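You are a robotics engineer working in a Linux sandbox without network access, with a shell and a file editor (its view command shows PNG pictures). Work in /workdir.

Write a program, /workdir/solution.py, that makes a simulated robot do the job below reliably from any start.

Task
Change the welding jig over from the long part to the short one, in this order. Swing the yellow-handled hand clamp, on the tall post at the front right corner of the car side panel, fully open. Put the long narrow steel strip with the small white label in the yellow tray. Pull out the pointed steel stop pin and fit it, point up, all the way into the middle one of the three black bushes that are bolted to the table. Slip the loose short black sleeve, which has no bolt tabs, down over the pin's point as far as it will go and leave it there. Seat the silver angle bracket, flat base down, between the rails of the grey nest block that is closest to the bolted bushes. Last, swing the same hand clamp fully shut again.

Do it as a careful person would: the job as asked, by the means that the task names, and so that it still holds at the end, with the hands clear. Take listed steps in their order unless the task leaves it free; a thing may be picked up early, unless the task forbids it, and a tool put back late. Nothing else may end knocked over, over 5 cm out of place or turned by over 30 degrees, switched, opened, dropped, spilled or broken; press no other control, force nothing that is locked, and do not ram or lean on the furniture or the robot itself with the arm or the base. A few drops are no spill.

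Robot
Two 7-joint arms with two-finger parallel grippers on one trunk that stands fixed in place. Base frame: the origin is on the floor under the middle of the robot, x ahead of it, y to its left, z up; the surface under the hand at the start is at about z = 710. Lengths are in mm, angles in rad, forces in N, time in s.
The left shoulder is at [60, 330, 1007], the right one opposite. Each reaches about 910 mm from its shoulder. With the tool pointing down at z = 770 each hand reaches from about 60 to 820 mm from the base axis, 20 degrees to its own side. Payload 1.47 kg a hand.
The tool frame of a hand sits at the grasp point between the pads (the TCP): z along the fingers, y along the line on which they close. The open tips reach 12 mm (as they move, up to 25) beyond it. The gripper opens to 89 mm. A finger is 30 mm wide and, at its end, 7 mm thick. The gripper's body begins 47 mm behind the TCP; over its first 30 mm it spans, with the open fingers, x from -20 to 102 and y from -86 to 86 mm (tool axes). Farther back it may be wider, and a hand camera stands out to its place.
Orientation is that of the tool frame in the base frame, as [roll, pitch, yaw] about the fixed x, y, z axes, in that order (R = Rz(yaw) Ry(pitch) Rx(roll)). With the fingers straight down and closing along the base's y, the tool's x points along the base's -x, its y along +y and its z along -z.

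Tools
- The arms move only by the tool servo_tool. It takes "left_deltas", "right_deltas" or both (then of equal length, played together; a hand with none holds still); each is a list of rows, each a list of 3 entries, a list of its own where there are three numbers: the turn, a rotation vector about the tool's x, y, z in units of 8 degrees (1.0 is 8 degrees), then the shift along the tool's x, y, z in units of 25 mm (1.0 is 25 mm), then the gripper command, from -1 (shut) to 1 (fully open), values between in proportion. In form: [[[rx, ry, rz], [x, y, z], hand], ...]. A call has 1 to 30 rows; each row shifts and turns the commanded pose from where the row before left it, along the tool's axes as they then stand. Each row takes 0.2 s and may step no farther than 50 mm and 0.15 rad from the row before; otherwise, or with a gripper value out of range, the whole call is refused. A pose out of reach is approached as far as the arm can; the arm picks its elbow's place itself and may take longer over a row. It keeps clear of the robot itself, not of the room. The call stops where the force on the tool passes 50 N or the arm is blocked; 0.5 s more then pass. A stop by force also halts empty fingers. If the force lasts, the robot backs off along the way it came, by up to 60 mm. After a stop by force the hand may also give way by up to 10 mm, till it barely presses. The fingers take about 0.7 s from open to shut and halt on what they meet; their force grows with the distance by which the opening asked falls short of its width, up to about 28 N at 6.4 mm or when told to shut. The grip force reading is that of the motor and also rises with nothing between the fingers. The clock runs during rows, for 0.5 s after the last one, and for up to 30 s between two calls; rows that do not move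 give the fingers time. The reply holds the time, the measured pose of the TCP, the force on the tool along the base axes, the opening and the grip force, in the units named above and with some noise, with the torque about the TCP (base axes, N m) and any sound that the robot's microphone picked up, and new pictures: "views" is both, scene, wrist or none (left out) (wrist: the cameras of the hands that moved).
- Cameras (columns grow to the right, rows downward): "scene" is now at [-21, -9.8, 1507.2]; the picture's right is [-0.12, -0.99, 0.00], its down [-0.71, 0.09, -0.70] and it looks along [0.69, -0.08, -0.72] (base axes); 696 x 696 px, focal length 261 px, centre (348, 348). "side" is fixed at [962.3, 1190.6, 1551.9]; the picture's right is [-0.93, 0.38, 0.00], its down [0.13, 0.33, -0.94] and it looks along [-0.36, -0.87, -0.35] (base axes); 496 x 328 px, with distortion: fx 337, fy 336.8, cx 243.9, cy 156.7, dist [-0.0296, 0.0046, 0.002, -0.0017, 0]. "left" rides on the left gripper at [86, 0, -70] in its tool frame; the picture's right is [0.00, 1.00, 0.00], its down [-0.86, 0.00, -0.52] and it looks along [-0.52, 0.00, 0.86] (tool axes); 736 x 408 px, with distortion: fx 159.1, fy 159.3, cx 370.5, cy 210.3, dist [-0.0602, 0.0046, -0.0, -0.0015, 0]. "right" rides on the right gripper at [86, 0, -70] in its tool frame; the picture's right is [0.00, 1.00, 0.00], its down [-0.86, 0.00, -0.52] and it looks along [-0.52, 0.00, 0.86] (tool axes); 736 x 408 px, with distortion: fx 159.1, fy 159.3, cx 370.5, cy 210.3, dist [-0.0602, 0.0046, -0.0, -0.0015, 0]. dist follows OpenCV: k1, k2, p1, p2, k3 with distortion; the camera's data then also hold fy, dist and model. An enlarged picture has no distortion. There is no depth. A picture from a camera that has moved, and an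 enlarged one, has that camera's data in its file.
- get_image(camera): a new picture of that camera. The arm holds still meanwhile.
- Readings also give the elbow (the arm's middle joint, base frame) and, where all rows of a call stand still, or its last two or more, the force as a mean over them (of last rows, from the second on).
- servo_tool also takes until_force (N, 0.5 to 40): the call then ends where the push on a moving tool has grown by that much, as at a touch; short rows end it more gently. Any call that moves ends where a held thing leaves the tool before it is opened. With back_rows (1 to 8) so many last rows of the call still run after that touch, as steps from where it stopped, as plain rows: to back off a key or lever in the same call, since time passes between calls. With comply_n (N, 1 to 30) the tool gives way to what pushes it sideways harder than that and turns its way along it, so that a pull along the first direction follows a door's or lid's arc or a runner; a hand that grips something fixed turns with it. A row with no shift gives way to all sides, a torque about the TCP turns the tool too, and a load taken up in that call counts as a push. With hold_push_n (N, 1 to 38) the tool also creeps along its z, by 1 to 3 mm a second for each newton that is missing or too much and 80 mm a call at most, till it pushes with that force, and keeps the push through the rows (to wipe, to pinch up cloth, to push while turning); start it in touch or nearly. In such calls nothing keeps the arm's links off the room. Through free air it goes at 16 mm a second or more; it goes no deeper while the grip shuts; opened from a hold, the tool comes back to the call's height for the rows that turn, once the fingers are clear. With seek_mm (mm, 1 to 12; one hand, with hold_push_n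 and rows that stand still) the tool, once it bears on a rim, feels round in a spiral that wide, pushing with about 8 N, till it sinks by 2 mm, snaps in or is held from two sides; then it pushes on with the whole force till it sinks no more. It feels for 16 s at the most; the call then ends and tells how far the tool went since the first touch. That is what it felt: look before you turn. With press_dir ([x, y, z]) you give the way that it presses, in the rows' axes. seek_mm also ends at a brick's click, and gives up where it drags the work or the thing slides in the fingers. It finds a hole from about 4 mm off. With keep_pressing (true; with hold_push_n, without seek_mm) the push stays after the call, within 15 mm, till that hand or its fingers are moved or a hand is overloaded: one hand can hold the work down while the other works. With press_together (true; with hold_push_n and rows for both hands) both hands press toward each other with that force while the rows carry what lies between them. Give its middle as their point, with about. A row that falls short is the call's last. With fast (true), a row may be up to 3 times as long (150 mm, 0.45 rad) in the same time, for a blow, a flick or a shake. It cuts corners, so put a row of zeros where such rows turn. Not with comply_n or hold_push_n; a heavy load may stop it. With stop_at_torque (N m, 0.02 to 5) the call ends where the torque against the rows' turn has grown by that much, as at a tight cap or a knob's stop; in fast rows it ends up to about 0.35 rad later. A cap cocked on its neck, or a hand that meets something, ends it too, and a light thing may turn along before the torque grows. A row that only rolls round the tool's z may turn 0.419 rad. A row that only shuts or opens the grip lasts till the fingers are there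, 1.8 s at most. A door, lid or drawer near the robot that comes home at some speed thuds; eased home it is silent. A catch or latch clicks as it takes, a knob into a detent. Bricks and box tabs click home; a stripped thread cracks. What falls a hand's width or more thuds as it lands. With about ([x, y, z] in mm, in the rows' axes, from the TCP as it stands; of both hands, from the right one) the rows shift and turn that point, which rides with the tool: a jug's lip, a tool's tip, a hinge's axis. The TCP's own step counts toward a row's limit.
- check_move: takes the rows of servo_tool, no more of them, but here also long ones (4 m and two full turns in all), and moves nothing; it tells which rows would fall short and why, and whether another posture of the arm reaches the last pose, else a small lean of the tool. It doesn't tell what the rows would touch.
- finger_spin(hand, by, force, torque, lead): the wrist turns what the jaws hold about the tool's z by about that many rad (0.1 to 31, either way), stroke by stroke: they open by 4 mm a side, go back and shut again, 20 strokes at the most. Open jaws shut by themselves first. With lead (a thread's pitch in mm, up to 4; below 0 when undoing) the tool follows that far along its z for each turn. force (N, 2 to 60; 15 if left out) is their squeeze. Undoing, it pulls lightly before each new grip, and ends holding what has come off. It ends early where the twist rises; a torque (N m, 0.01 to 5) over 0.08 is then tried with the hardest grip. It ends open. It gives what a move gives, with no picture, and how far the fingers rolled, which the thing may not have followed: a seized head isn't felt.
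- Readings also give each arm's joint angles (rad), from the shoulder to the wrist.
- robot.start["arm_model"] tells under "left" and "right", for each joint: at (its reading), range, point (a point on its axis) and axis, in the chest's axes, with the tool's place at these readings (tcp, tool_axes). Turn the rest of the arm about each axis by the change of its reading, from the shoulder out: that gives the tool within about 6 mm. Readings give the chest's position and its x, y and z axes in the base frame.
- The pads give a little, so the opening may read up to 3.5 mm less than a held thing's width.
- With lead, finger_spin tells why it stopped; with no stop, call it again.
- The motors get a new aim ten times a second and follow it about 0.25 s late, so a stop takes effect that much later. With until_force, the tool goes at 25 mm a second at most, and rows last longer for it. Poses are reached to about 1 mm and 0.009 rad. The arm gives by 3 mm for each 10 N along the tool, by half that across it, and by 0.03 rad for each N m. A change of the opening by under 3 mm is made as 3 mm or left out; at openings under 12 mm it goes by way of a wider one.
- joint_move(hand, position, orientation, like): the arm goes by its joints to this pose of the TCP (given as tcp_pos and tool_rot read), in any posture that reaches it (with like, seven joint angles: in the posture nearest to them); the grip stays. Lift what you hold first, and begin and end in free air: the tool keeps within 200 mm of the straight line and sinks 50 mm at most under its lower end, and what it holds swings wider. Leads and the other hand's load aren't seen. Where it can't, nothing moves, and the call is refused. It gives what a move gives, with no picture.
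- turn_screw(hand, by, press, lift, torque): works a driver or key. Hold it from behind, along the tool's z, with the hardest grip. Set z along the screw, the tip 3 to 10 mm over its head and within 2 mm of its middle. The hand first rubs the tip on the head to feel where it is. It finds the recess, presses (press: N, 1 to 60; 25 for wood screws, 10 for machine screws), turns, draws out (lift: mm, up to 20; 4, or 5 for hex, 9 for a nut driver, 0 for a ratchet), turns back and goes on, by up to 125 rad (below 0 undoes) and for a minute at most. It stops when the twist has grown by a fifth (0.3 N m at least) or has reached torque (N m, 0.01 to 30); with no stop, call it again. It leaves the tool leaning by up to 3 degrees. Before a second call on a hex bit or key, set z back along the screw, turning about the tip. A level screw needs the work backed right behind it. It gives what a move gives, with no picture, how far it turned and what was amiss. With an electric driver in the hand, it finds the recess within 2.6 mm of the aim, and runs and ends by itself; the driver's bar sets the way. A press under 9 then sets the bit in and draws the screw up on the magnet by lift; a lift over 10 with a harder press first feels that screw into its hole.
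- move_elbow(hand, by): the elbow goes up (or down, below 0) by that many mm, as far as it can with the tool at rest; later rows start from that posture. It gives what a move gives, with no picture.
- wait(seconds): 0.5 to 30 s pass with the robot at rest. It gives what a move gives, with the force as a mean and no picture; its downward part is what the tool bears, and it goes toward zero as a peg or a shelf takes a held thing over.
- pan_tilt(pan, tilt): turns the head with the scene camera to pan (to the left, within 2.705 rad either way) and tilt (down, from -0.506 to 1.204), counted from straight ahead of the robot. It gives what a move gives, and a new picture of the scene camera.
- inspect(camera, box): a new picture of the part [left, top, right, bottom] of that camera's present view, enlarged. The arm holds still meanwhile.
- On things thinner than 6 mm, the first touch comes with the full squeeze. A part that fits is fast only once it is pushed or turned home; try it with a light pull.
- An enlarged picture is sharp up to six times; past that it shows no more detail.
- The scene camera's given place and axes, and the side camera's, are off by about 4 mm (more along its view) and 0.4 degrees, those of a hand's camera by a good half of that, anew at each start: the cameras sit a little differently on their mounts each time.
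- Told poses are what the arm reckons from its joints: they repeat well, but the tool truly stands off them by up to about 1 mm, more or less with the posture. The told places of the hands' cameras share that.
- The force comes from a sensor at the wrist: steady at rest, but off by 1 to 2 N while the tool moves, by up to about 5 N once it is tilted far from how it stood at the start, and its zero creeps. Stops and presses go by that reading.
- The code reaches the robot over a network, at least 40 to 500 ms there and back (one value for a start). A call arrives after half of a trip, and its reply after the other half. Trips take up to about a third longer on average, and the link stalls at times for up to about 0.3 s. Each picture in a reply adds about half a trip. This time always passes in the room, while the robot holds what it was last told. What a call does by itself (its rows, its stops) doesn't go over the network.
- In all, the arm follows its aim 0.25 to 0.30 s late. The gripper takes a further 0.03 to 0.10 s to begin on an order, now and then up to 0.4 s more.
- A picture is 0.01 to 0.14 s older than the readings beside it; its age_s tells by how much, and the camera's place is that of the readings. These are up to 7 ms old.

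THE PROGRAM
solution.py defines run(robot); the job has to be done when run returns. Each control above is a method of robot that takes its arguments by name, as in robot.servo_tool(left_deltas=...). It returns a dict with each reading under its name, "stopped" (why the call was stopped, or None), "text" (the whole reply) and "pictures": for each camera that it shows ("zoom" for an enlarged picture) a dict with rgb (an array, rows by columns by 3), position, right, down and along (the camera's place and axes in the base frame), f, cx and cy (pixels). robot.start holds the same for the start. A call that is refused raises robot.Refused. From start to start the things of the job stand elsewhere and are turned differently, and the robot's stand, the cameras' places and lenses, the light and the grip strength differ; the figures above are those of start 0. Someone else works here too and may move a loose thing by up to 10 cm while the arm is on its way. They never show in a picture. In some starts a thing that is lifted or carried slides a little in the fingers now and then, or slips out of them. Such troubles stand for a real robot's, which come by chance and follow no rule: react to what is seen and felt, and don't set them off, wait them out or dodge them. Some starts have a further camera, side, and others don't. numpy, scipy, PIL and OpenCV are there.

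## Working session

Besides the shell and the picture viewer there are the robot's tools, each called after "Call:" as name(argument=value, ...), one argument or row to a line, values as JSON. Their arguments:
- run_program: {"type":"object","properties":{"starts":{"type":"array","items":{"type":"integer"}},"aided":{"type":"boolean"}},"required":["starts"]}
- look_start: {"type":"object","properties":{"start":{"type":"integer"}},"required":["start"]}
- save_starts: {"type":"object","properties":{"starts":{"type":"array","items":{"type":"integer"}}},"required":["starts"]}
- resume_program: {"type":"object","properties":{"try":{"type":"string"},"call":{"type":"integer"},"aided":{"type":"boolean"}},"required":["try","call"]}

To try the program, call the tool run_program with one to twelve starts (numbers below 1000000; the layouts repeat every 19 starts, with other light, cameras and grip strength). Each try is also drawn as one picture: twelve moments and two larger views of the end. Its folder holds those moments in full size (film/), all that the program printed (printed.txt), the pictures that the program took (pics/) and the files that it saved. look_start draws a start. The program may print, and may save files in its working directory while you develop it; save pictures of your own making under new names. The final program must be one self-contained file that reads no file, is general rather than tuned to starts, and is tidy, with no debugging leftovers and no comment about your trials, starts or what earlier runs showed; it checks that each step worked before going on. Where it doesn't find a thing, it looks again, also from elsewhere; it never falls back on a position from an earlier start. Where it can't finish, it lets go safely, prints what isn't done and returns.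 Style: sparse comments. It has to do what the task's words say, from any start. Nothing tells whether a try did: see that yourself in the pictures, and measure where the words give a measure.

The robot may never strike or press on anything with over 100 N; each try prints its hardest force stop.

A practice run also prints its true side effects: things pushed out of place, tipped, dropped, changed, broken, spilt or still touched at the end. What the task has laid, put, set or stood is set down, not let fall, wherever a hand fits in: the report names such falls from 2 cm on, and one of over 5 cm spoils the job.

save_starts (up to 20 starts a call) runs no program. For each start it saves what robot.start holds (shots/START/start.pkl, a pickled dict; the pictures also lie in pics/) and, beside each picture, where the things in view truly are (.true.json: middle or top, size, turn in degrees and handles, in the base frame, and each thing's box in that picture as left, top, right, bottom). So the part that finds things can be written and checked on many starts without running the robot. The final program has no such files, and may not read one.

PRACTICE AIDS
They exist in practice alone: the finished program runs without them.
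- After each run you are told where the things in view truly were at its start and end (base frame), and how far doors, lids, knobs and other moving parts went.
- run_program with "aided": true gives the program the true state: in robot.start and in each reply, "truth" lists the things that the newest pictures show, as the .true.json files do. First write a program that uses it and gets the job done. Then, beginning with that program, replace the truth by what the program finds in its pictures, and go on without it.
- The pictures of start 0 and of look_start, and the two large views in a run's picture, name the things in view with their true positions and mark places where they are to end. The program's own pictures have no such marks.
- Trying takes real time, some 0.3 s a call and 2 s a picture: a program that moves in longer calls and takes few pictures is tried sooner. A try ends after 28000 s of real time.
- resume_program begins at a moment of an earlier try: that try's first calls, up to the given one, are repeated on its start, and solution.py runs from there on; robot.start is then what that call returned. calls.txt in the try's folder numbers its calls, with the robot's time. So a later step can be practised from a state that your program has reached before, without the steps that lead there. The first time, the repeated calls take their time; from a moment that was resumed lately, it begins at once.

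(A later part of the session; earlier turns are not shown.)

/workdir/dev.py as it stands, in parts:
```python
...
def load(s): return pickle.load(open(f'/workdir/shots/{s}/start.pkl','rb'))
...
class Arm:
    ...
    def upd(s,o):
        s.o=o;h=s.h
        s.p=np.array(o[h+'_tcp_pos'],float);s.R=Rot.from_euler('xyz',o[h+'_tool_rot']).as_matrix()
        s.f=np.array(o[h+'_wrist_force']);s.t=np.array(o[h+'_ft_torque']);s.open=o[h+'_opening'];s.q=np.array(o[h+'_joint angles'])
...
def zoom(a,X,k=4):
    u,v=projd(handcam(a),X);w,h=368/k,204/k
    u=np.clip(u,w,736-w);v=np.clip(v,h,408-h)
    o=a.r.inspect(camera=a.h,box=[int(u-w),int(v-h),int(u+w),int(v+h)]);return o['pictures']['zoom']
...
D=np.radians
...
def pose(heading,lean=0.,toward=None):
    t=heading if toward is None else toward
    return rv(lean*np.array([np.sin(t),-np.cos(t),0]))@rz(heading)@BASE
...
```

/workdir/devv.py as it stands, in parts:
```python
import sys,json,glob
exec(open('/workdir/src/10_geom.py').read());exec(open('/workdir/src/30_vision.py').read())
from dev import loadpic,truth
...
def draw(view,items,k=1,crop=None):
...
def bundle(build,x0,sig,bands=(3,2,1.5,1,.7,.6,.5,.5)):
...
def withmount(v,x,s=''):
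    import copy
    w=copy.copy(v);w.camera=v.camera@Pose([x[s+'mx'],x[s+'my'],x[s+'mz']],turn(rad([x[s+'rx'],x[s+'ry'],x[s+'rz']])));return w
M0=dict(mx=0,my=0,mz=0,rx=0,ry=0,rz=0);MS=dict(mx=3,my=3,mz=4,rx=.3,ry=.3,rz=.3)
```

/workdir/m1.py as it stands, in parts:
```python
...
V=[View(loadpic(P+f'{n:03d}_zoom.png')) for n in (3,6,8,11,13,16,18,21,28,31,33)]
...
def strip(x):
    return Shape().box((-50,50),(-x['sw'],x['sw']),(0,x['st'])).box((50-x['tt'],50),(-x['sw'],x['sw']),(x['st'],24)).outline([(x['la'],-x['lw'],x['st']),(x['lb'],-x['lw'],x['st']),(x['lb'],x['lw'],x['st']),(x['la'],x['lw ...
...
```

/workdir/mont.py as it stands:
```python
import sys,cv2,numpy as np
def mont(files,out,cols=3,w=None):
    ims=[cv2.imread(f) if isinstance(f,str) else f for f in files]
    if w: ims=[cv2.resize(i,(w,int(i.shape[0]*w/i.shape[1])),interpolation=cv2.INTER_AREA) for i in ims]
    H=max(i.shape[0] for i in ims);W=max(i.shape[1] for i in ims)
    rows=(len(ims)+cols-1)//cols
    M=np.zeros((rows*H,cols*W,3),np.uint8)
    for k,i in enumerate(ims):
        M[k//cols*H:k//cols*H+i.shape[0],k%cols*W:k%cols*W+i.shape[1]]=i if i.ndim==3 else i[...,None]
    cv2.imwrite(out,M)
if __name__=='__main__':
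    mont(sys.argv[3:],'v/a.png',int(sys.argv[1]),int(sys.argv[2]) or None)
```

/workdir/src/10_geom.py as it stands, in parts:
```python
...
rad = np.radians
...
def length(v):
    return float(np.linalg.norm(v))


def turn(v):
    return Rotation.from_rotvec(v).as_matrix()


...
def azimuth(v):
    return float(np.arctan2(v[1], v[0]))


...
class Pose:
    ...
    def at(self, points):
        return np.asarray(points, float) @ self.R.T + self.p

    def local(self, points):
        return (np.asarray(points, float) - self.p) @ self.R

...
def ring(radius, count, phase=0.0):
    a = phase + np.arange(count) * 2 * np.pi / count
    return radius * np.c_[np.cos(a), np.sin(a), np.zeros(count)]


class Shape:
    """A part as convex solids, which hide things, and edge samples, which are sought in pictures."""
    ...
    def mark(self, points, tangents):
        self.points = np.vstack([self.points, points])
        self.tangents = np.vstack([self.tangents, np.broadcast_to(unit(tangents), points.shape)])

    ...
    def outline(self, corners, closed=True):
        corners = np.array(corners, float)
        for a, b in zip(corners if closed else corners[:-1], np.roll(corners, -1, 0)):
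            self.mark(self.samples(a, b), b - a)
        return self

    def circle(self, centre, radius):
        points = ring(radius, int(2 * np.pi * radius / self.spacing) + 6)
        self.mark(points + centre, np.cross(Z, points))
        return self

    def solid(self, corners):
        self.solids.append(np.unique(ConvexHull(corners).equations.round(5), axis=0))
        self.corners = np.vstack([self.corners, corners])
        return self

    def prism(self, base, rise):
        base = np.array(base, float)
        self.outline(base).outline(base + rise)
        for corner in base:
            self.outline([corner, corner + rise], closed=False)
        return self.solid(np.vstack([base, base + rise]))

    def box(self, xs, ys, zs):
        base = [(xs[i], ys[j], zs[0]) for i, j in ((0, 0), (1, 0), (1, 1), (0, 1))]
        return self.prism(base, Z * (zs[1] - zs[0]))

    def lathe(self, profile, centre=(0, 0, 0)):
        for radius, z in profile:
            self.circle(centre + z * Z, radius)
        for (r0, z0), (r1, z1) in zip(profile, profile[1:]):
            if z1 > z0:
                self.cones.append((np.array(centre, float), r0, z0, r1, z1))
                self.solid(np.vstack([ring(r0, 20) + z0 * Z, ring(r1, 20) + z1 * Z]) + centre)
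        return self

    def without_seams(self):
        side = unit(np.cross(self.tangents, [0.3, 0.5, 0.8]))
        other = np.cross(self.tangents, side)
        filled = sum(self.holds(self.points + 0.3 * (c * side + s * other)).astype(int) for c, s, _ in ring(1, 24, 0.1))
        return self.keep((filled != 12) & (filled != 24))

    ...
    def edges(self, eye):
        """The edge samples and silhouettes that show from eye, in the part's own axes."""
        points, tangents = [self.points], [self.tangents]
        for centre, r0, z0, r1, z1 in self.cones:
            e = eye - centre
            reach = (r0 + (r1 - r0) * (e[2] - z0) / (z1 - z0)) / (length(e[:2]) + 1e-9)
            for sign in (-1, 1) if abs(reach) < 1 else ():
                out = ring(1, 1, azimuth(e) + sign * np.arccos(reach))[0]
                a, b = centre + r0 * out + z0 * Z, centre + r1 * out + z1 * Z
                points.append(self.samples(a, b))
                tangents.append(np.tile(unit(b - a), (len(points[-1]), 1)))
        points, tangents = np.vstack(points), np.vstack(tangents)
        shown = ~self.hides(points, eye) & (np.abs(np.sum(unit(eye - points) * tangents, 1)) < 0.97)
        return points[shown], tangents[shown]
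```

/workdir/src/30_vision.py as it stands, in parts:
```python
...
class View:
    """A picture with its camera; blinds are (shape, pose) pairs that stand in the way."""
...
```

View /workdir/v/a.png

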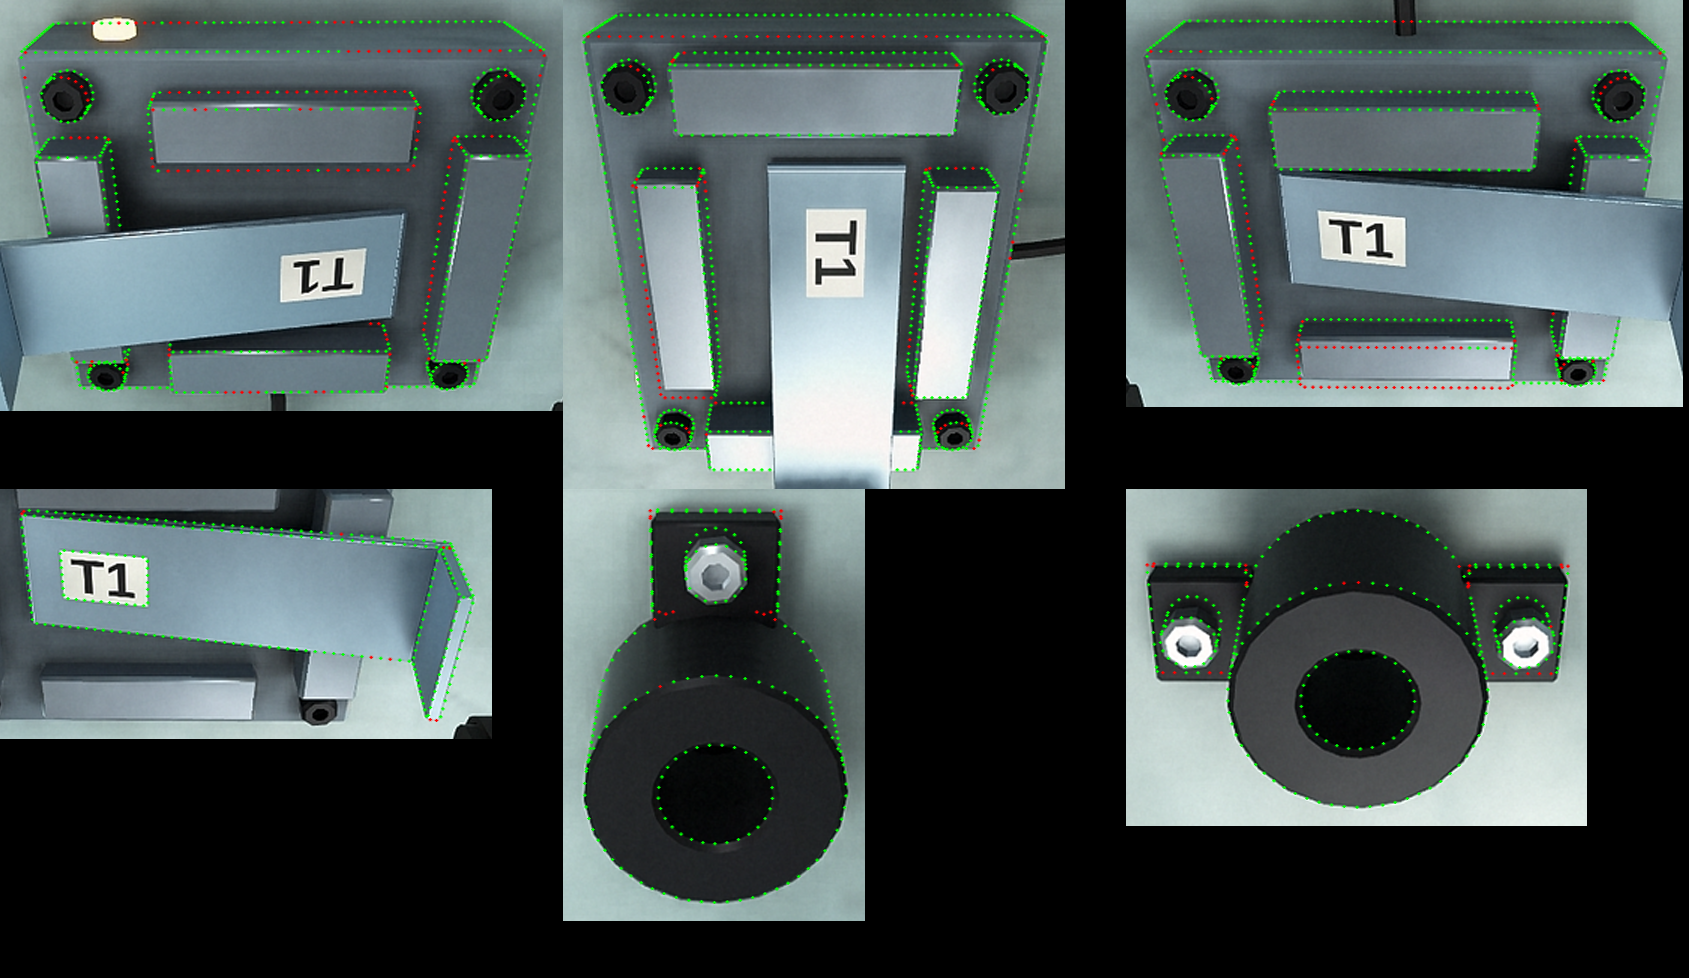

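```bash
cd /workdir; cat > m2.py <<'EOF'
from m1 import *
def nest(x):
    s=Shape().box((-x['a'],x['a']),(-x['b'],x['b']),(-30,0))
    s.box((-x['l1'],x['l1']),(x['i1'],x['o1']),(0,x['h1'])).box((-x['l3'],x['l3']),(-x['i3'],-x['o3']),(0,x['h3']))
    s.box((x['i2'],x['o2']),(-x['l2'],x['l2']),(0,x['h2'])).box((-x['i4'],-x['o4']),(-x['l4'],x['l4']),(0,x['h4']))
    for k in(-1,1):
        for j in(-1,1): s.lathe([(x['br'],0),(x['br'],x['bh'])],np.array([k*x['bx'],j*x['by'],0]))
    return s
def bush(x):
    s=Shape().lathe([(x['R'],x['c0']),(x['R'],x['H']-x['c']),(x['R']-x['c'],x['H'])]).circle(x['H']*Z,x['r'])
    for k in(-1,1): s.box((k*19,k*x['ta']),(-x['tw'],x['tw']),(x['t0'],x['th'])).lathe([(x['tr'],x['th']),(x['tr'],x['tz'])],np.array([k*x['tx'],0,0]))
    return s
def bracket(x):
    a,b,t=x['ka'],x['kb'],x['kt']
    s=Shape().box((-a,a),(-b,b),(0,t)).box((-a,a),(b-x['kw'],b),(t,x['kh']))
    for k in(-1,1):
        s.prism([(k*x['g1'],b-x['kw'],t),(k*x['g1'],b-x['kw'],x['gz']),(k*x['g1'],x['gy'],t)],k*X*(x['g0']-x['g1']))
        c=np.array([k*x['nx'],x['ny'],t]);s.prism(ring(x['nr'],6,rad(x['na']))+c,Z*x['nh']).outline(ring(x['ni'],6,rad(x['na']))+c+Z*x['nh'])
    s.box((-x['ra'],x['ra']),(b-x['kw']-x['rt'],b-x['kw']),(x['r0'],x['r1']))
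    return s
def pv(x,i):
    v=withmount(V[i],x);v.camera=Pose(v.camera.p+[x[f'v{i}{k}'] for k in 'xyz'],turn(rad([x[f'v{i}{k}'] for k in 'abc']))@v.camera.R);return v
def build(x):
    N=nest(x);S=strip(x);B=bush(x);K=bracket(x);pn=Pose([550,340,740],turn(rad(-90)*Z));ps=Pose([x['sx'],x['sy'],x['sz']],turn(rad(-90)*Z)@turn(-rad(x['tilt'])*Y))
    out=[]
    for i in range(4):
        w=pv(x,i);w.blinds=[(S,ps)];out+=[(w,N,pn),(pv(x,i),S,ps)]
    for i in range(8,11): out.append((pv(x,i),B,Pose([530,100,710])))
    for i in range(4,8): out.append((pv(x,i),K,Pose([x['kx'],x['ky'],710],turn(rad(x['kyaw'])*Z))))
    return out
if __name__=='__main__':
    x=json.load(open('m1c.json'));x={k:v for k,v in x.items() if k[0]!='v' and k not in('h','dx','dy','ex','ey')}
    x.update(h1=12,h2=12,h3=9,h4=12,l3=29.4,l4=29.4,i3=26,o3=40,i4=41,o4=55,c=1,c0=.5,H=30,r=9.4,R=19.9,t0=1,th=4,tz=10,sx=555,sy=321,
      ka=40,kb=25,kt=2.5,kw=2.5,kh=36,g1=40,g0=37.5,gz=33,gy=-17,nx=20,ny=-5,nr=7.5,ni=4,nh=6,na=0,ra=25,rt=1.5,r0=15,r1=20,kx=407,ky=262,kyaw=117)
    sig=dict(MS,H=.01)
    for i in range(11):
        for k in 'xyz': x[f'v{i}{k}']=0;sig[f'v{i}{k}']=.5
        for k in 'abc': x[f'v{i}{k}']=0;sig[f'v{i}{k}']=.1
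    x=bundle(build,x,sig,(2.5,2,1.5,1,.7,.6,.5,.4))
    json.dump(x,open('m2.json','w'))
    o=build(x)
    mont([draw(o[i][0],[o[i][1:]],k,20) for i,k in ((0,1.5),(4,1.5),(9,1.5),(11,2.3),(12,2.3),(13,2.3))],'v/a.png',3)
EOF
time python3 m2.py | sed 's/v[0-9]*[abc]=[^ ]* //g'
```

```text
mx=-1.35(0.20) my=-1.40(0.22) mz=2.11(0.30) rx=0.30(0.06) ry=-0.16(0.05) rz=0.00(0.04) a=58.73(0.07) b=49.50(0.06) l1=29.34(0.07) i1=26.21(0.06) o1=40.30(0.07) i2=41.48(0.08) o2=55.57(0.09) l2=29.14(0.07) br=5.17(0.03) bh=5.62(0.10) bx=48.93(0.06) by=40.40(0.05) sw=15.84(0.03) st=2.91(0.10) tt=2.59(0.06) la=-40.82(0.11) lb=-18.78(0.11) lw=7.04(0.05) sx=555.05(0.03) sy=321.01(0.06) sz=749.69(0.11) tilt=9.53(0.09) R=19.81(0.05) H=30.00(0.01) r=9.58(0.05) ta=34.99(0.09) tw=10.00(0.05) th=5.96(0.15) tr=4.66(0.04) tz=10.49(0.17) tx=28.02(0.08) h1=12.70(0.13) h2=13.37(0.13) h3=9.04(0.11) h4=12.67(0.12) l3=29.14(0.07) l4=29.56(0.07) i3=26.61(0.05) o3=39.95(0.07) i4=41.08(0.07) o4=55.30(0.08) c=0.10(0.05) c0=0.59(0.24) t0=1.43(0.21) ka=40.32(0.11) kb=25.02(0.07) kt=0.65(0.27) kw=1.83(0.06) kh=35.88(0.25) g1=40.38(0.10) g0=38.35(0.10) gz=31.82(0.32) gy=-13.27(0.31) nx=19.58(0.08) ny=-4.36(0.07) nr=7.01(0.07) ni=5.45(0.11) nh=6.06(0.21) na=-1.31(1.36) ra=24.11(0.23) rt=3.31(0.11) r0=18.04(0.33) r1=18.06(0.33) kx=406.44(0.29) ky=262.05(0.29) kyaw=116.53(0.08) v0x=0.65(0.25) v0y=0.44(0.26) v0z=-0.00(0.26) v1x=0.59(0.25) v1y=0.15(0.25) v1z=-0.13(0.26) v2x=0.32(0.25) v2y=0.14(0.26) v2z=0.37(0.26) v3x=0.49(0.24) v3y=0.64(0.24) v3z=0.04(0.26) v4x=0.37(0.36) v4y=-0.18(0.36) v4z=-0.59(0.33) v5x=0.29(0.37) v5y=-0.31(0.36) v5z=0.28(0.31) v6x=-0.09(0.37) v6y=0.33(0.37) v6z=-0.05(0.31) v7x=-0.56(0.36) v7y=0.15(0.36) v7z=-0.24(0.33) v8x=0.71(0.29) v8y=-0.17(0.28) v8z=0.25(0.31) v9x=0.42(0.28) v9y=-0.16(0.30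) v9z=0.09(0.31) v10x=0.49(0.30) v10y=0.05(0.28) v10z=-0.03(0.31) v10c=0.01(0.08)
support [0.81, 0.95, 0.87, 0.93, 0.91, 0.96, 0.87, 0.9, 0.95, 0.9, 0.91, 0.82, 0.76, 0.81, 0.85]
real	0m15.406s
user	0m16.368s
sys	0m0.240s
```

View /workdir/v/a.png

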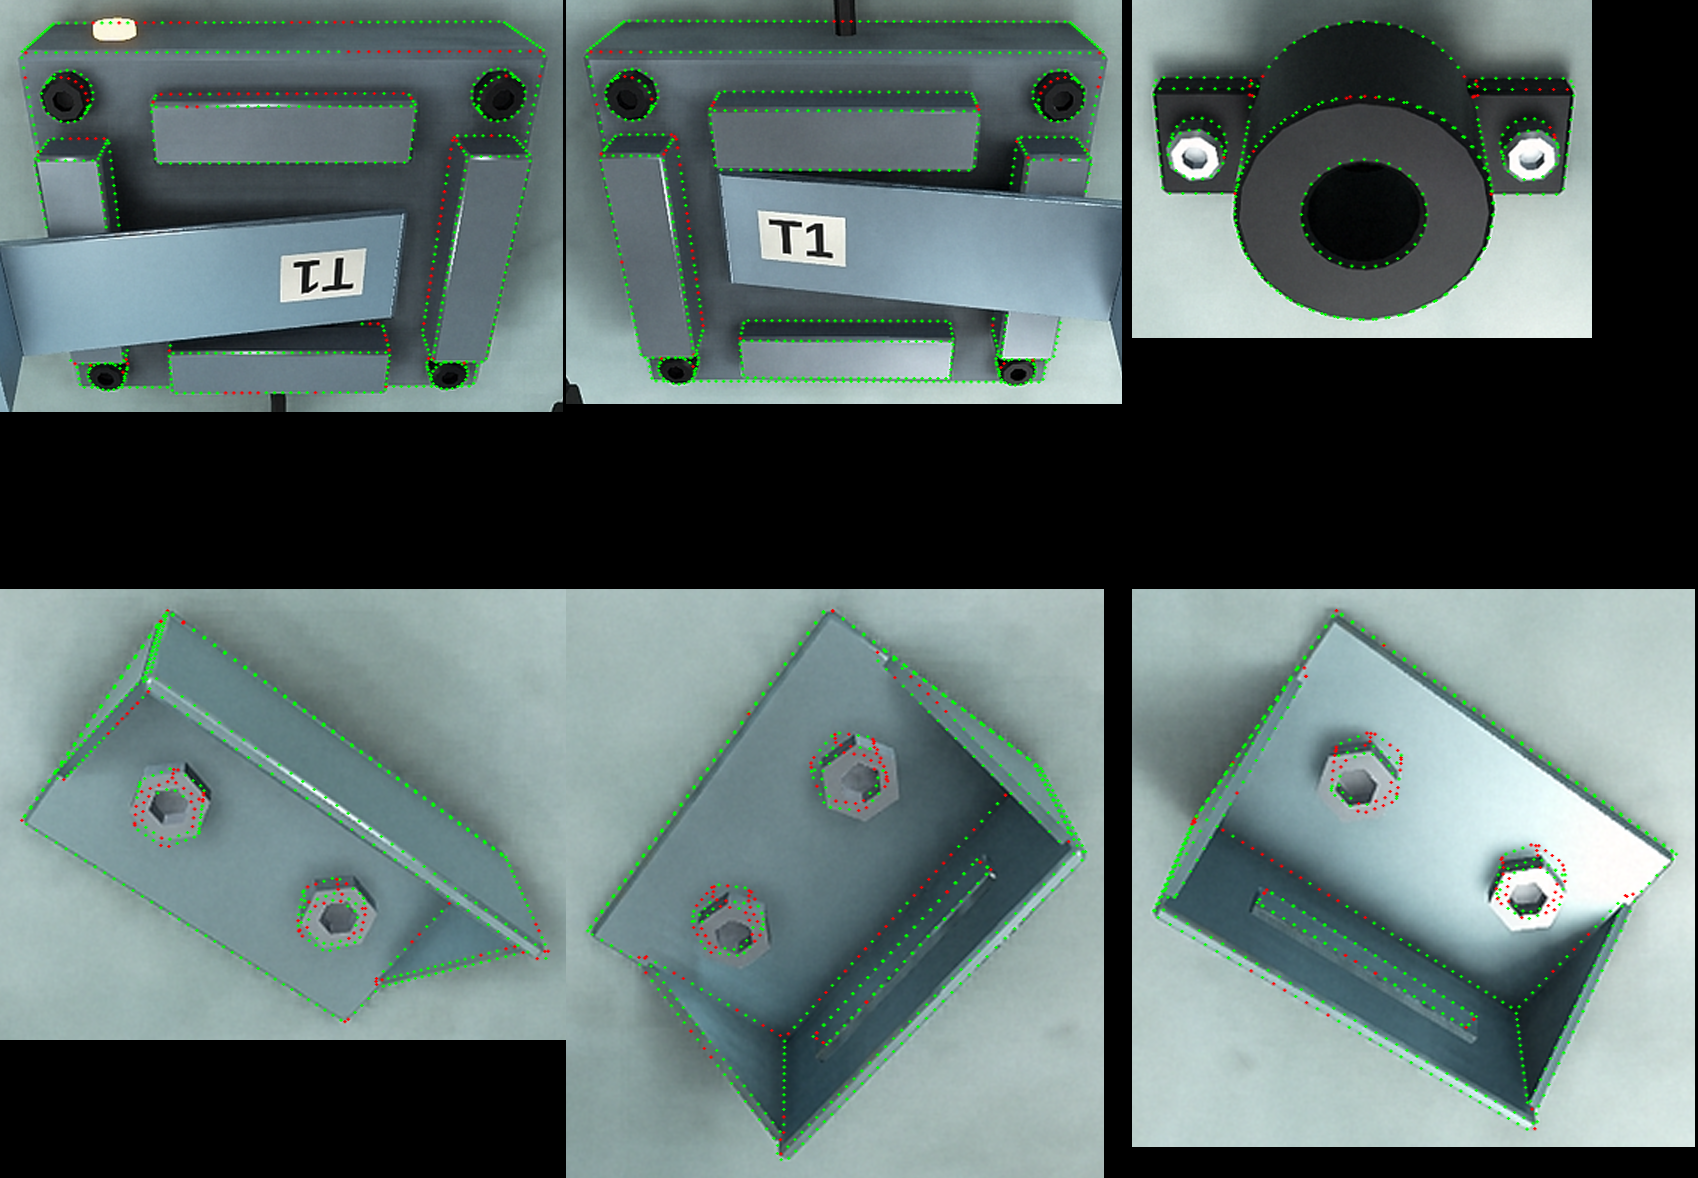

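```bash
cd /workdir; cat > solution.py <<'EOF'
import sys; sys.path.insert(0,'/workdir')
from dev import *
def run(robot):
    L=Arm(robot,'left');R=Arm(robot,'right');up=np.array([0,0,1.])
    T={t['name']:t for t in robot.start['truth']}
    log=[]
    def shot(a,name,X,k):
        a.upd(robot.wait(seconds=.5))
        z=zoom(a,X,k) if X is not None else robot.inspect(camera=a.h,box=[228,170,512,328])['pictures']['zoom']
        log.append(dict(name=name,hand=a.h,pic=z,p=a.p,R=a.R,open=a.open,truth={t['name']:t for t in a.o.get('truth',[])}))
    def orbit(a,name,X,heads,k,d=75,leans=(0,)):
        X=np.array(X,float)
        for i,h in enumerate(heads):
            Q=pose(D(h),D(leans[i%len(leans)]));p=X-Q[:,2]*d;p[2]=max(p[2],X[2]+62)
            a.move(p,Q);shot(a,name,X,k)
    L.move([420,330,900],pose(D(170)));shot(L,'fingers',None,0)
    orbit(L,'bracket',T['gusset bracket']['centre'],(170,125,80,35,-10,-55,-100,-145),4.2,60,(0,-15))
    orbit(L,'sleeve',T['spare bush']['centre'],(-140,-50,40,130),6,60,(0,-15))
    orbit(L,'bush',np.array(T['middle pin bush']['top'])+up*20,(130,40,-50,-140),5,60)
    orbit(L,'nest',T['right bracket nest']['top'],(-135,-45,45,135),3,90)
    L.move([400,400,950],pose(D(0)));shot(L,'fingers',None,0)
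    R.move([450,-400,900],pose(D(170)));shot(R,'fingers',None,0)
    orbit(R,'pin',np.array(T['locating pin']['centre'])+up*5,(170,125,80,35,-55,-100,-145),4.5,70,(0,-20))
    orbit(R,'tray',T['pin tray']['centre'],(-140,-50,40,130),1.8,130)
    R.move([400,-400,1100],pose(0));shot(R,'fingers',None,0)
    piv=np.array(T['front right hand clamp']['pivot']);c=piv+[25,2,85]
    for h,l,d in [(0,80,200),(30,80,170),(60,75,170),(75,60,170),(40,100,150),(5,105,150)]:
        Q=pose(D(h),D(l));R.move(c-Q[:,2]*d,Q);shot(R,'clamp',c,1.9)
    pickle.dump(log,open('photos.pkl','wb'))
EOF
```

```text
(no output)
```

Call:
run_program(
  starts=[2],
  aided=true,
)

```text
start 2: the program ran to its end; ended at 172 s after 128 calls; force stops 0; side effects: none; picture: runs/006_start2/film.png
truly, at the start (base frame, mm): front right hand clamp middle [773.0, -68.0, 1195.0], turned to -0.0 degrees (shut 0.0, open 75.0); test coupon middle [555.0, 323.0, 760.0], turned -90.0 degrees; pin tray middle [331.0, -234.0, 727.0], turned 166.0 degrees; locating pin middle [530.0, -280.0, 750.0], turned -90.0 degrees; middle pin bush top [530.0, 100.0, 710.0], turned -90.0 degrees; spare bush middle [386.0, 127.0, 725.0], turned -113.0 degrees; gusset bracket middle [401.0, 363.0, 728.0], turned -118.0 degrees; right bracket nest top [550.0, 340.0, 740.0], turned -90.0 degrees
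truly, at the end (base frame, mm): front right hand clamp middle [773.0, -68.0, 1195.0], turned to -0.0 degrees (shut 0.0, open 75.0); test coupon middle [555.0, 323.0, 760.0], turned -90.0 degrees; pin tray middle [331.0, -234.0, 727.0], turned 166.0 degrees; locating pin middle [530.0, -280.0, 750.0], turned -90.0 degrees; middle pin bush top [530.0, 100.0, 710.0], turned -90.0 degrees; spare bush middle [386.0, 127.0, 725.0], turned -113.0 degrees; gusset bracket middle [401.0, 363.0, 728.0], turned -118.0 degrees; right bracket nest top [550.0, 340.0, 740.0], turned -90.0 degrees
truly, parts that move: front right hand clamp turns from 0 (shut) to 75 (open) degrees: -0 at the start, -0 to -0 on the way, -0 at the end
0.12 -126.17] p [541.3 239.3 813. ] f [-0.5  0.   0.1] tq [ 0.01 -0.08 -0.01] o 88.8 0.0  
78.6 r mv [0.5 0.  0.4] [-0.11 -0.1  -0.23] p [ 449.5 -400.   899.6] f [ 0.2 -0.3 -0.8] tq [0.04 0.02 0.  ] o 88.8 0.1  
82.4 r mv [-0.1 -0.4  0.9] [-0.01 -0.17  0.23] p [ 530.1 -279.6  824.1] f [ 0.2  0.5 -0.5] tq [-0.08  0.    0.  ] o 88.8 0.0  
87.0 r mv [-0.03  0.41 -0.22] [ 0.05 -0.07  0.01] p [ 516.3 -260.8  821. ] f [ 0.5  0.5 -0.1] tq [-0.07  0.06 -0.01] o 88.8 0.1  
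91.5 r mv [ 0.4 -0.3  0. ] [-0.04 -0.2  -0.21] p [ 529.6 -279.7  825. ] f [ 0.2 -0.1  0. ] tq [0.02 0.   0.01] o 88.8 0.1  
96.1 r mv [-0.39 -0.77  0.78] [-0.16 -0.11  0.06] p [ 550.  -265.5  820. ] f [ 0.2  0.  -0.2] tq [-0.01  0.05  0.01] o 88.8 0.1  
101.9 r mv [0.6 0.1 0.1] [0.29 0.09 0.  ] p [ 529.4 -280.1  824.9] f [ 0.4  0.2 -0.1] tq [-0.03  0.05  0.01] o 88.8 0.1  
106.4 r mv [-0.36 -0.78 -0.32] [-0.09  0.1   0.24] p [ 526.2 -302.8  821.1] f [-0.1  0.4  0. ] tq [-0.04 -0.04 -0.03] o 88.8 0.1  
110.8 r mv [ 0.   0.  -0.6] [-0.23 -0.02  0.02] p [ 530.  -280.   825.6] f [ 0.2  0.3 -0.1] tq [-0.01  0.01  0.  ] o 88.8 0.1  
114.7 r mv [0.6 0.  0.9] [ 0.06  0.43 -0.14] p [ 330.4 -234.   856.1] f [ 0.6 -0.4 -0.1] tq [0.05 0.08 0.01] o 88.8 0.1  
120.0 r mv [-0.3 -0.7  0. ] [-0.03 -0.14 -0.1 ] p [ 331.3 -233.3  857. ] f [ 0.2  0.1 -0.1] tq [-0.02  0.01  0.01] o 88.8 0.0  
125.3 r mv [-0.2  0.2  0. ] [ 0.14 -0.03  0.01] p [ 331.2 -234.2  857. ] f [ 0.2  0.  -0.1] tq [-0.01  0.01  0.  ] o 88.8 0.0  
130.6 r mv [0.3 0.4 0.5] [ 0.02 -0.02 -0.23] p [ 330.7 -234.4  856.5] f [ 0.2 -0.1 -0.2] tq [0.   0.01 0.  ] o 88.8 0.1  
136.8 r mv [-0.7  0.  -0.1] [-0.09  0.23 -0.  ] p [ 400.7 -400.  1100.1] f [0.3 0.2 0.2] tq [-0.04  0.02  0.  ] o 88.8 0.1  
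141.8 r mv [-0.36  0.6   1.03] [-0.3  -0.47  0.05] p [ 529.4  -73.6 1293.7] f [ 0.4 -0.2 -0.4] tq [-0.03 -0.08  0.05] o 88.8 0.0  
146.4 r mv [-0.49  0.49 -0.78] [0.26 0.14 0.04] p [ 581.5 -157.2 1290.3] f [ 0.3  0.1 -0.4] tq [-0.01 -0.1  -0.04] o 88.8 0.1  
152.1 r mv [-0.5  -1.61  1.  ] [ 0.14 -0.09 -0.14] p [ 644.4 -213.6 1303. ] f [ 0.4 -0.1  0. ] tq [-0.03 -0.06  0.  ] o 88.8 0.2  
156.1 r mv [6.9  0.49 4.3 ] [-1.68  0.98  2.08] p [ 681.  -215.7 1340.7] f [0.3 0.1 0. ] tq [-0.04 -0.05 -0.04] o 88.8 0.0  
161.4 r mv [ 0.54  0.45 -0.05] [0.1 0.1 0.1] p [ 612.3 -168.4 1234. ] f [ 1.  -0.1 -0.1] tq [-0.02 -0.08  0.07] o 88.8 0.1  
169.7 r mv [ 1.06  0.77 -0.62] [-0.2  -0.13  0.07] p [ 580.6  -86.4 1221.8] f [ 0.3  0.1 -0.3] tq [-0.02 -0.06 -0.03] o 88.8 0.1
```

```bash
cd /workdir; grep " l mv" runs/006_start2/printed.txt | tr -s ' ' | cut -c1-80 | tail -12; python3 -c "
from devv import *
import pickle
L=pickle.load(open('runs/006_start2/photos.pkl','rb'))
print([(i,l['name']) for i,l in enumerate(L)])
mont([L[i]['pic']['rgb'][...,::-1] for i in (0,22,2,10,24,26,31,36,37)],'v/a.png',3,620)
"
```

```text
36.8 l mv [ 1.28 -255.5 0.1 ] [ 10.99 -4.37 167.72] p [394.7 370.6 786.9] f [-0.
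39.7 l mv [ -8. -241.8 0.2] [ 8.65 -3.29 -101.59] p [394. 368.8 786.8] f [-0.3 0
43.6 l mv [-1.08 0.1 0.2 ] [-0.36 -0.35 -0.4 ] p [377.1 138.8 786.8] f [-0.2 0.5
47.1 l mv [-0.2 1. -0.9] [ 0.01 -0.02 0.11] p [530.2 99. 792.9] f [-0.3 0.2 0.1]
50.5 l mv [ 1.5 0.6 -0.4] [ 0.3 -0.05 -73.22] p [528.5 99.4 792.4] f [-0.2 0.2 -
53.4 l mv [ 1.4 0.4 -0.3] [ 0.24 -0.14 -163.33] p [528.6 99.6 792.3] f [-0.5 0.5
57.4 l mv [ 1.4 0.4 -0.3] [ -0.06 0.22 106.67] p [528.6 99.6 792.3] f [-0.3 0. -
61.3 l mv [ 21.4 240.4 37.7] [ -0.07 0.22 111.67] p [528.6 99.6 792.3] f [-0.2 0
64.2 l mv [ 21.4 240.4 37.7] [ 0.24 -0.13 -158.33] p [528.6 99.6 792.3] f [-0.2 
67.2 l mv [ 21.4 240.4 37.7] [ 0.2 0.06 -68.33] p [528.6 99.6 792.3] f [-0.2 0. 
71.0 l mv [ 8.8 100.7 17. ] [0.2 0.21 8.83] p [541.2 239.3 813. ] f [ 0. 0.1 -0.
74.0 l mv [-141.3 160.7 137. ] [ 0.33 -0.12 -126.17] p [541.3 239.3 813. ] f [-0
[(0, 'fingers'), (1, 'bracket'), (2, 'bracket'), (3, 'bracket'), (4, 'bracket'), (5, 'bracket'), (6, 'bracket'), (7, 'bracket'), (8, 'bracket'), (9, 'sleeve'), (10, 'sleeve'), (11, 'sleeve'), (12, 'sleeve'), (13, 'bush'), (14, 'bush'), (15, 'bush'), (16, 'bush'), (17, 'nest'), (18, 'nest'), (19, 'nest'), (20, 'nest'), (21, 'fingers'), (22, 'fingers'), (23, 'pin'), (24, 'pin'), (25, 'pin'), (26, 'pin'), (27, 'pin'), (28, 'pin'), (29, 'pin'), (30, 'tray'), (31, 'tray'), (32, 'tray'), (33, 'tray'), (34, 'fingers'), (35, 'clamp'), (36, 'clamp'), (37, 'clamp'), (38, 'clamp'), (39, 'clamp'), (40, 'clamp')]
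```

View /workdir/v/a.png

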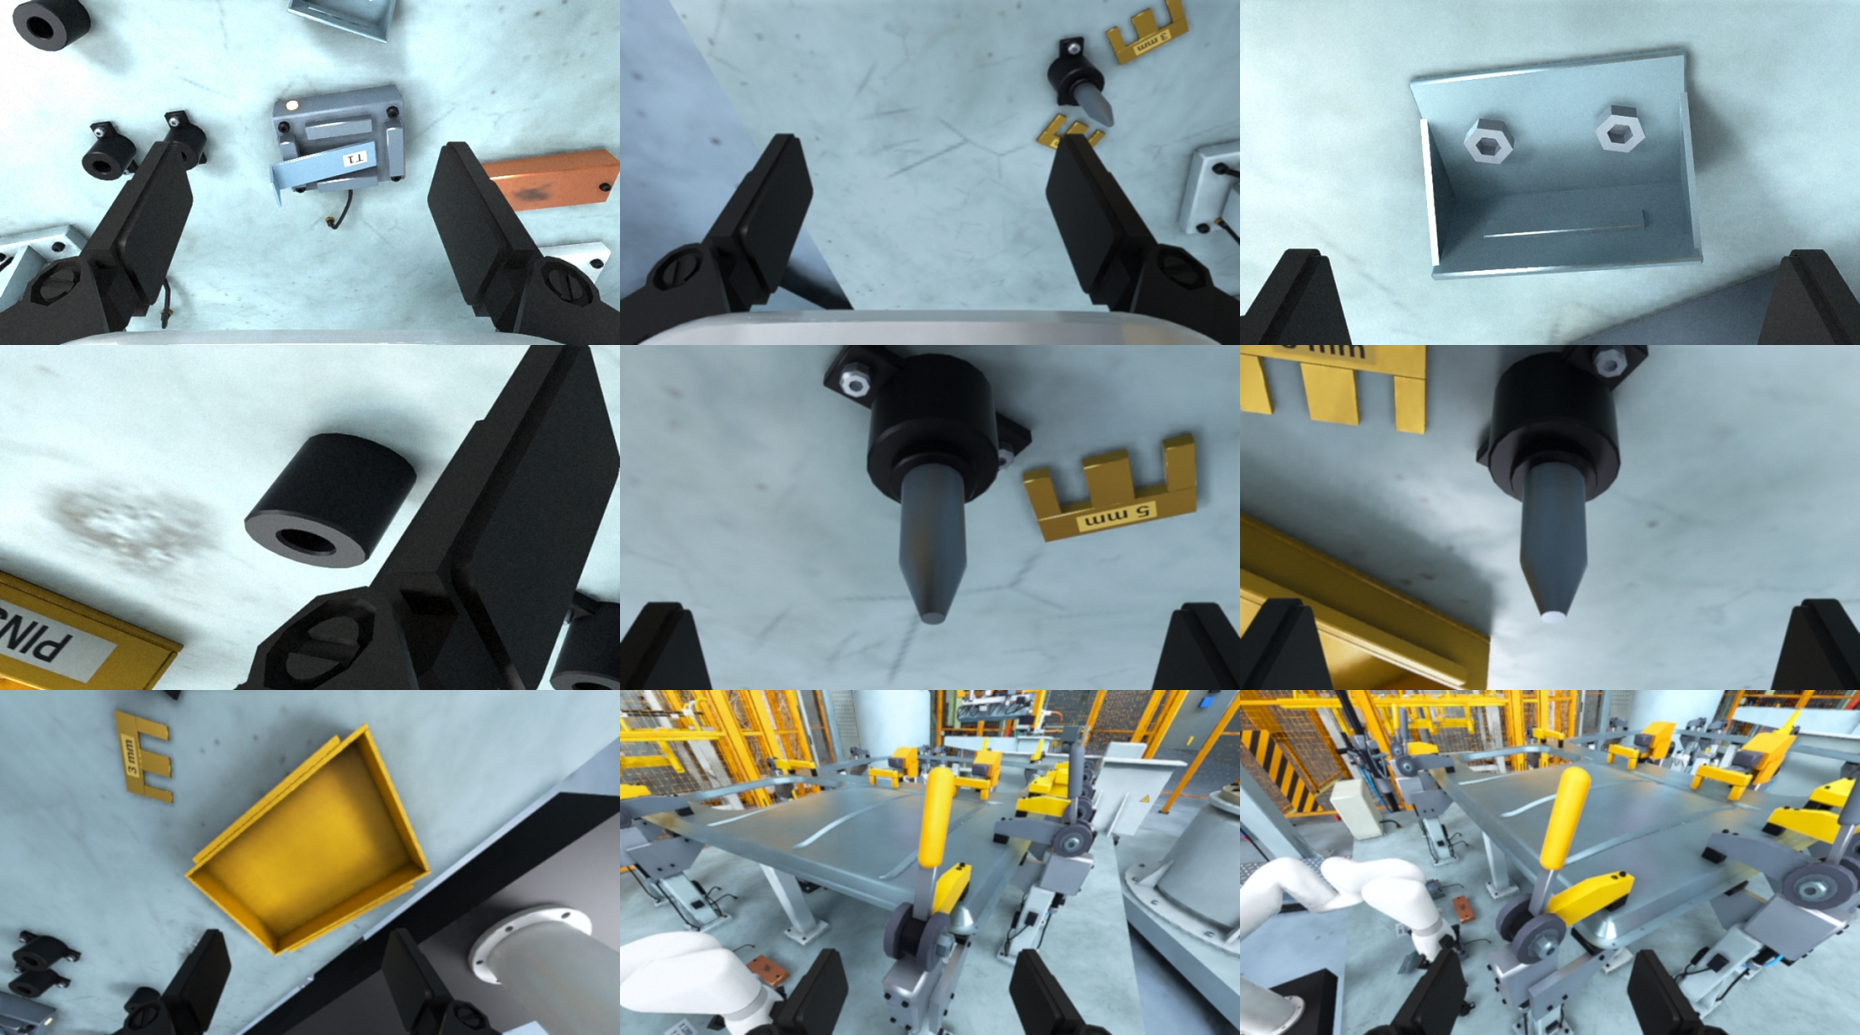

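```bash
cd /workdir; python3 - <<'EOF'
s=open('src/10_geom.py').read()
s=s.replace('''    def circle(self, centre, radius):
        points = ring(radius, int(2 * np.pi * radius / self.spacing) + 6)
        self.mark(points + centre, np.cross(Z, points))
        return self
''','''    def circle(self, radius, z, frame=Pose()):
        points = ring(radius, int(2 * np.pi * radius / self.spacing) + 6)
        self.mark(frame.at(points + z * Z), np.cross(Z, points) @ frame.R.T)
        return self
''')
a=s.index('    def lathe');b=s.index('    def without_seams')
s=s[:a]+'''    def lathe(self, profile, frame=Pose(), smooth=()):
        """A turned solid from (radius, z) pairs; those listed in smooth make no edge."""
        for i, (radius, z) in enumerate(profile):
            if i not in smooth:
                self.circle(radius, z, frame)
        self.cones += [(frame, *a, *b) for a, b in zip(profile, profile[1:])]
        return self.solid(frame.at(np.vstack([ring(radius, 20) + z * Z for radius, z in profile])))

'''+s[b:]
a=s.index('        for centre, r0, z0, r1, z1 in self.cones');b=s.index('                points.append(self.samples')
s=s[:a]+'''        for frame, r0, z0, r1, z1 in self.cones:
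            e = frame.local(eye)
            reach = (r0 + (r1 - r0) * (e[2] - z0) / (z1 - z0)) / (length(e[:2]) + 1e-9)
            for sign in (-1, 1) if abs(reach) < 1 else ():
                out = ring(1, 1, azimuth(e) + sign * np.arccos(reach))[0]
                a, b = frame.at([r0 * out + z0 * Z, r1 * out + z1 * Z])
'''+s[b:]
open('src/10_geom.py','w').write(s)
s=open('devv.py').read()
a=s.index('    for centre, r0');b=s.index('            points.append(self.samples')
s=s[:a]+'''    for frame, r0, z0, r1, z1 in self.cones:
        e = frame.local(eye)
        reach = (r0 + (r1 - r0) * (e[2] - z0) / (z1 - z0)) / (length(e[:2]) + 1e-9)
        for sign in (-1, 1) if abs(reach) < 1 else ():
            out = ring(1, 1, azimuth(e) + sign * np.arccos(reach))[0]
            a, b = frame.at([r0 * out + z0 * Z, r1 * out + z1 * Z])
'''+s[b:]
s+='''
def pv(V,x,i,s=''):
    v=withmount(V[i],x,s);v.camera=Pose(v.camera.p+[x[f'v{i}{k}'] for k in 'xyz'],v.camera.R);return v
def addviews(x,sig,ids,s=.4):
    for i in ids:
        for k in 'xyz': x[f'v{i}{k}']=0;sig[f'v{i}{k}']=s
'''
open('devv.py','w').write(s)
EOF
cat > m3.py <<'EOF'
from devv import *
import pickle
L=pickle.load(open('runs/006_start2/photos.pkl','rb'));V=[View(l['pic']) for l in L]
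def bracket(x):
    a,b,t=40,25,x['kt']
    s=Shape().box((-a,a),(-b,b),(0,t)).box((-a,a),(b-x['kw'],b),(t,x['kh']))
    for k in(-1,1):
        s.prism([(k*x['g1'],b-x['kw'],t),(k*x['g1'],b-x['kw'],x['gz']),(k*x['g1'],x['gy'],t)],k*X*(x['g0']-x['g1']))
        c=np.array([k*x['nx'],x['ny'],t]);s.prism(ring(x['nr'],6,rad(x['na']))+c,Z*x['nh']).outline(ring(x['ni'],6,rad(x['na']))+c+Z*x['nh'])
    s.box((-x['ra'],x['ra']),(b-x['kw']-x['rt'],b-x['kw']),(x['r0'],x['r1']))
    return s
def bush(x):
    s=Shape().lathe([(19.85,.5),(19.85,29.5)]).circle(9.5,30)
    for k in(-1,1): s.box((k*19,k*35),(-10,10),(1,6)).lathe([(4.7,6),(4.7,10.5)],Pose([k*28,0,0]))
    return s
def sleeve(x): return Shape().lathe([(x['R'],x['c0']),(x['R'],x['c1'])]).circle(x['r'],30)
def build(x):
    K=bracket(x);out=[]
    for i in range(1,8): out.append((pv(V,x,i),K,Pose([x['kx'],x['ky'],710],turn(rad(x['kyaw'])*Z))))
    out.append((pv(V,x,13),bush(x),Pose([530,100,710])))
    out.append((pv(V,x,12),sleeve(x),Pose([x['sx'],x['sy'],710])))
    return out
x=dict(M0,kt=2,kw=2,kh=36,g1=40,g0=38,gz=33,gy=-14,nx=20,ny=-4,nr=7.5,ni=3.8,nh=6.5,na=0,ra=24,rt=1.5,r0=18,r1=22,kx=401,ky=363,kyaw=-118,R=19.85,c0=.5,c1=29.5,r=9.5,sx=386,sy=127)
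sig=dict(MS);addviews(x,sig,list(range(1,8))+[12,13])
fix={k:(.02 if k not in M0 and k[0]!='v' and k not in('kx','ky','kyaw','sx','sy') else sig.get(k,1)) for k in x}
x=bundle(build,x,fix,(4,3,2,1.5,1,.7))
x=bundle(build,x,sig,(1.5,1,.7,.6,.5,.4))
json.dump(x,open('m3.json','w'))
o=build(x)
mont([draw(o[i][0],[o[i][1:]],k,20) for i,k in ((0,1.5),(1,1.5),(3,1.5),(5,1.5),(7,1.5),(8,1.5))],'v/a.png',3)
EOF
time python3 m3.py | sed 's/v[0-9]*[xyz]=[^ ]* *//g'
```

```text
mx=-0.40(0.49) my=-0.14(0.43) mz=-0.58(0.25) rx=0.03(0.12) ry=0.03(0.12) rz=-0.17(0.12) kt=2.05(0.02) kw=2.00(0.02) kh=35.99(0.02) g1=40.03(0.02) g0=38.02(0.02) gz=33.00(0.02) gy=-14.00(0.02) nx=20.00(0.02) ny=-3.97(0.02) nr=7.51(0.02) ni=3.80(0.02) nh=6.52(0.02) na=-0.00(0.02) ra=24.01(0.02) rt=1.50(0.02) r0=18.00(0.02) r1=21.98(0.02) kx=401.02(0.36) ky=363.00(0.36) kyaw=-118.06(0.16) R=19.85(0.02) c0=0.50(0.02) c1=29.50(0.02) r=9.50(0.02) sx=386.04(0.49) sy=127.11(0.50) 
support [0.67, 0.76, 0.77, 0.77, 0.76, 0.75, 0.78, 0.88, 0.94]
mx=-0.71(0.44) my=1.92(0.37) mz=-2.82(0.28) rx=0.48(0.08) ry=0.10(0.09) rz=-0.25(0.08) kt=3.79(0.06) kw=1.53(0.04) kh=37.55(0.08) g1=40.74(0.04) g0=38.54(0.03) gz=32.99(0.12) gy=-11.61(0.12) nx=20.14(0.03) ny=-3.27(0.08) nr=7.71(0.03) ni=3.91(0.04) nh=6.26(0.11) na=-11.75(0.47) ra=24.98(0.05) rt=1.17(0.06) r0=16.39(0.21) r1=22.79(0.08) kx=400.87(0.39) ky=362.95(0.39) kyaw=-118.16(0.11) R=20.33(0.10) c0=-1.05(0.22) c1=28.90(0.10) r=9.73(0.08) sx=387.30(0.64) sy=125.48(0.67) 
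support [0.74, 0.8, 0.8, 0.81, 0.81, 0.8, 0.82, 0.8, 0.93]
real	0m5.765s
user	0m7.057s
sys	0m0.180s
```

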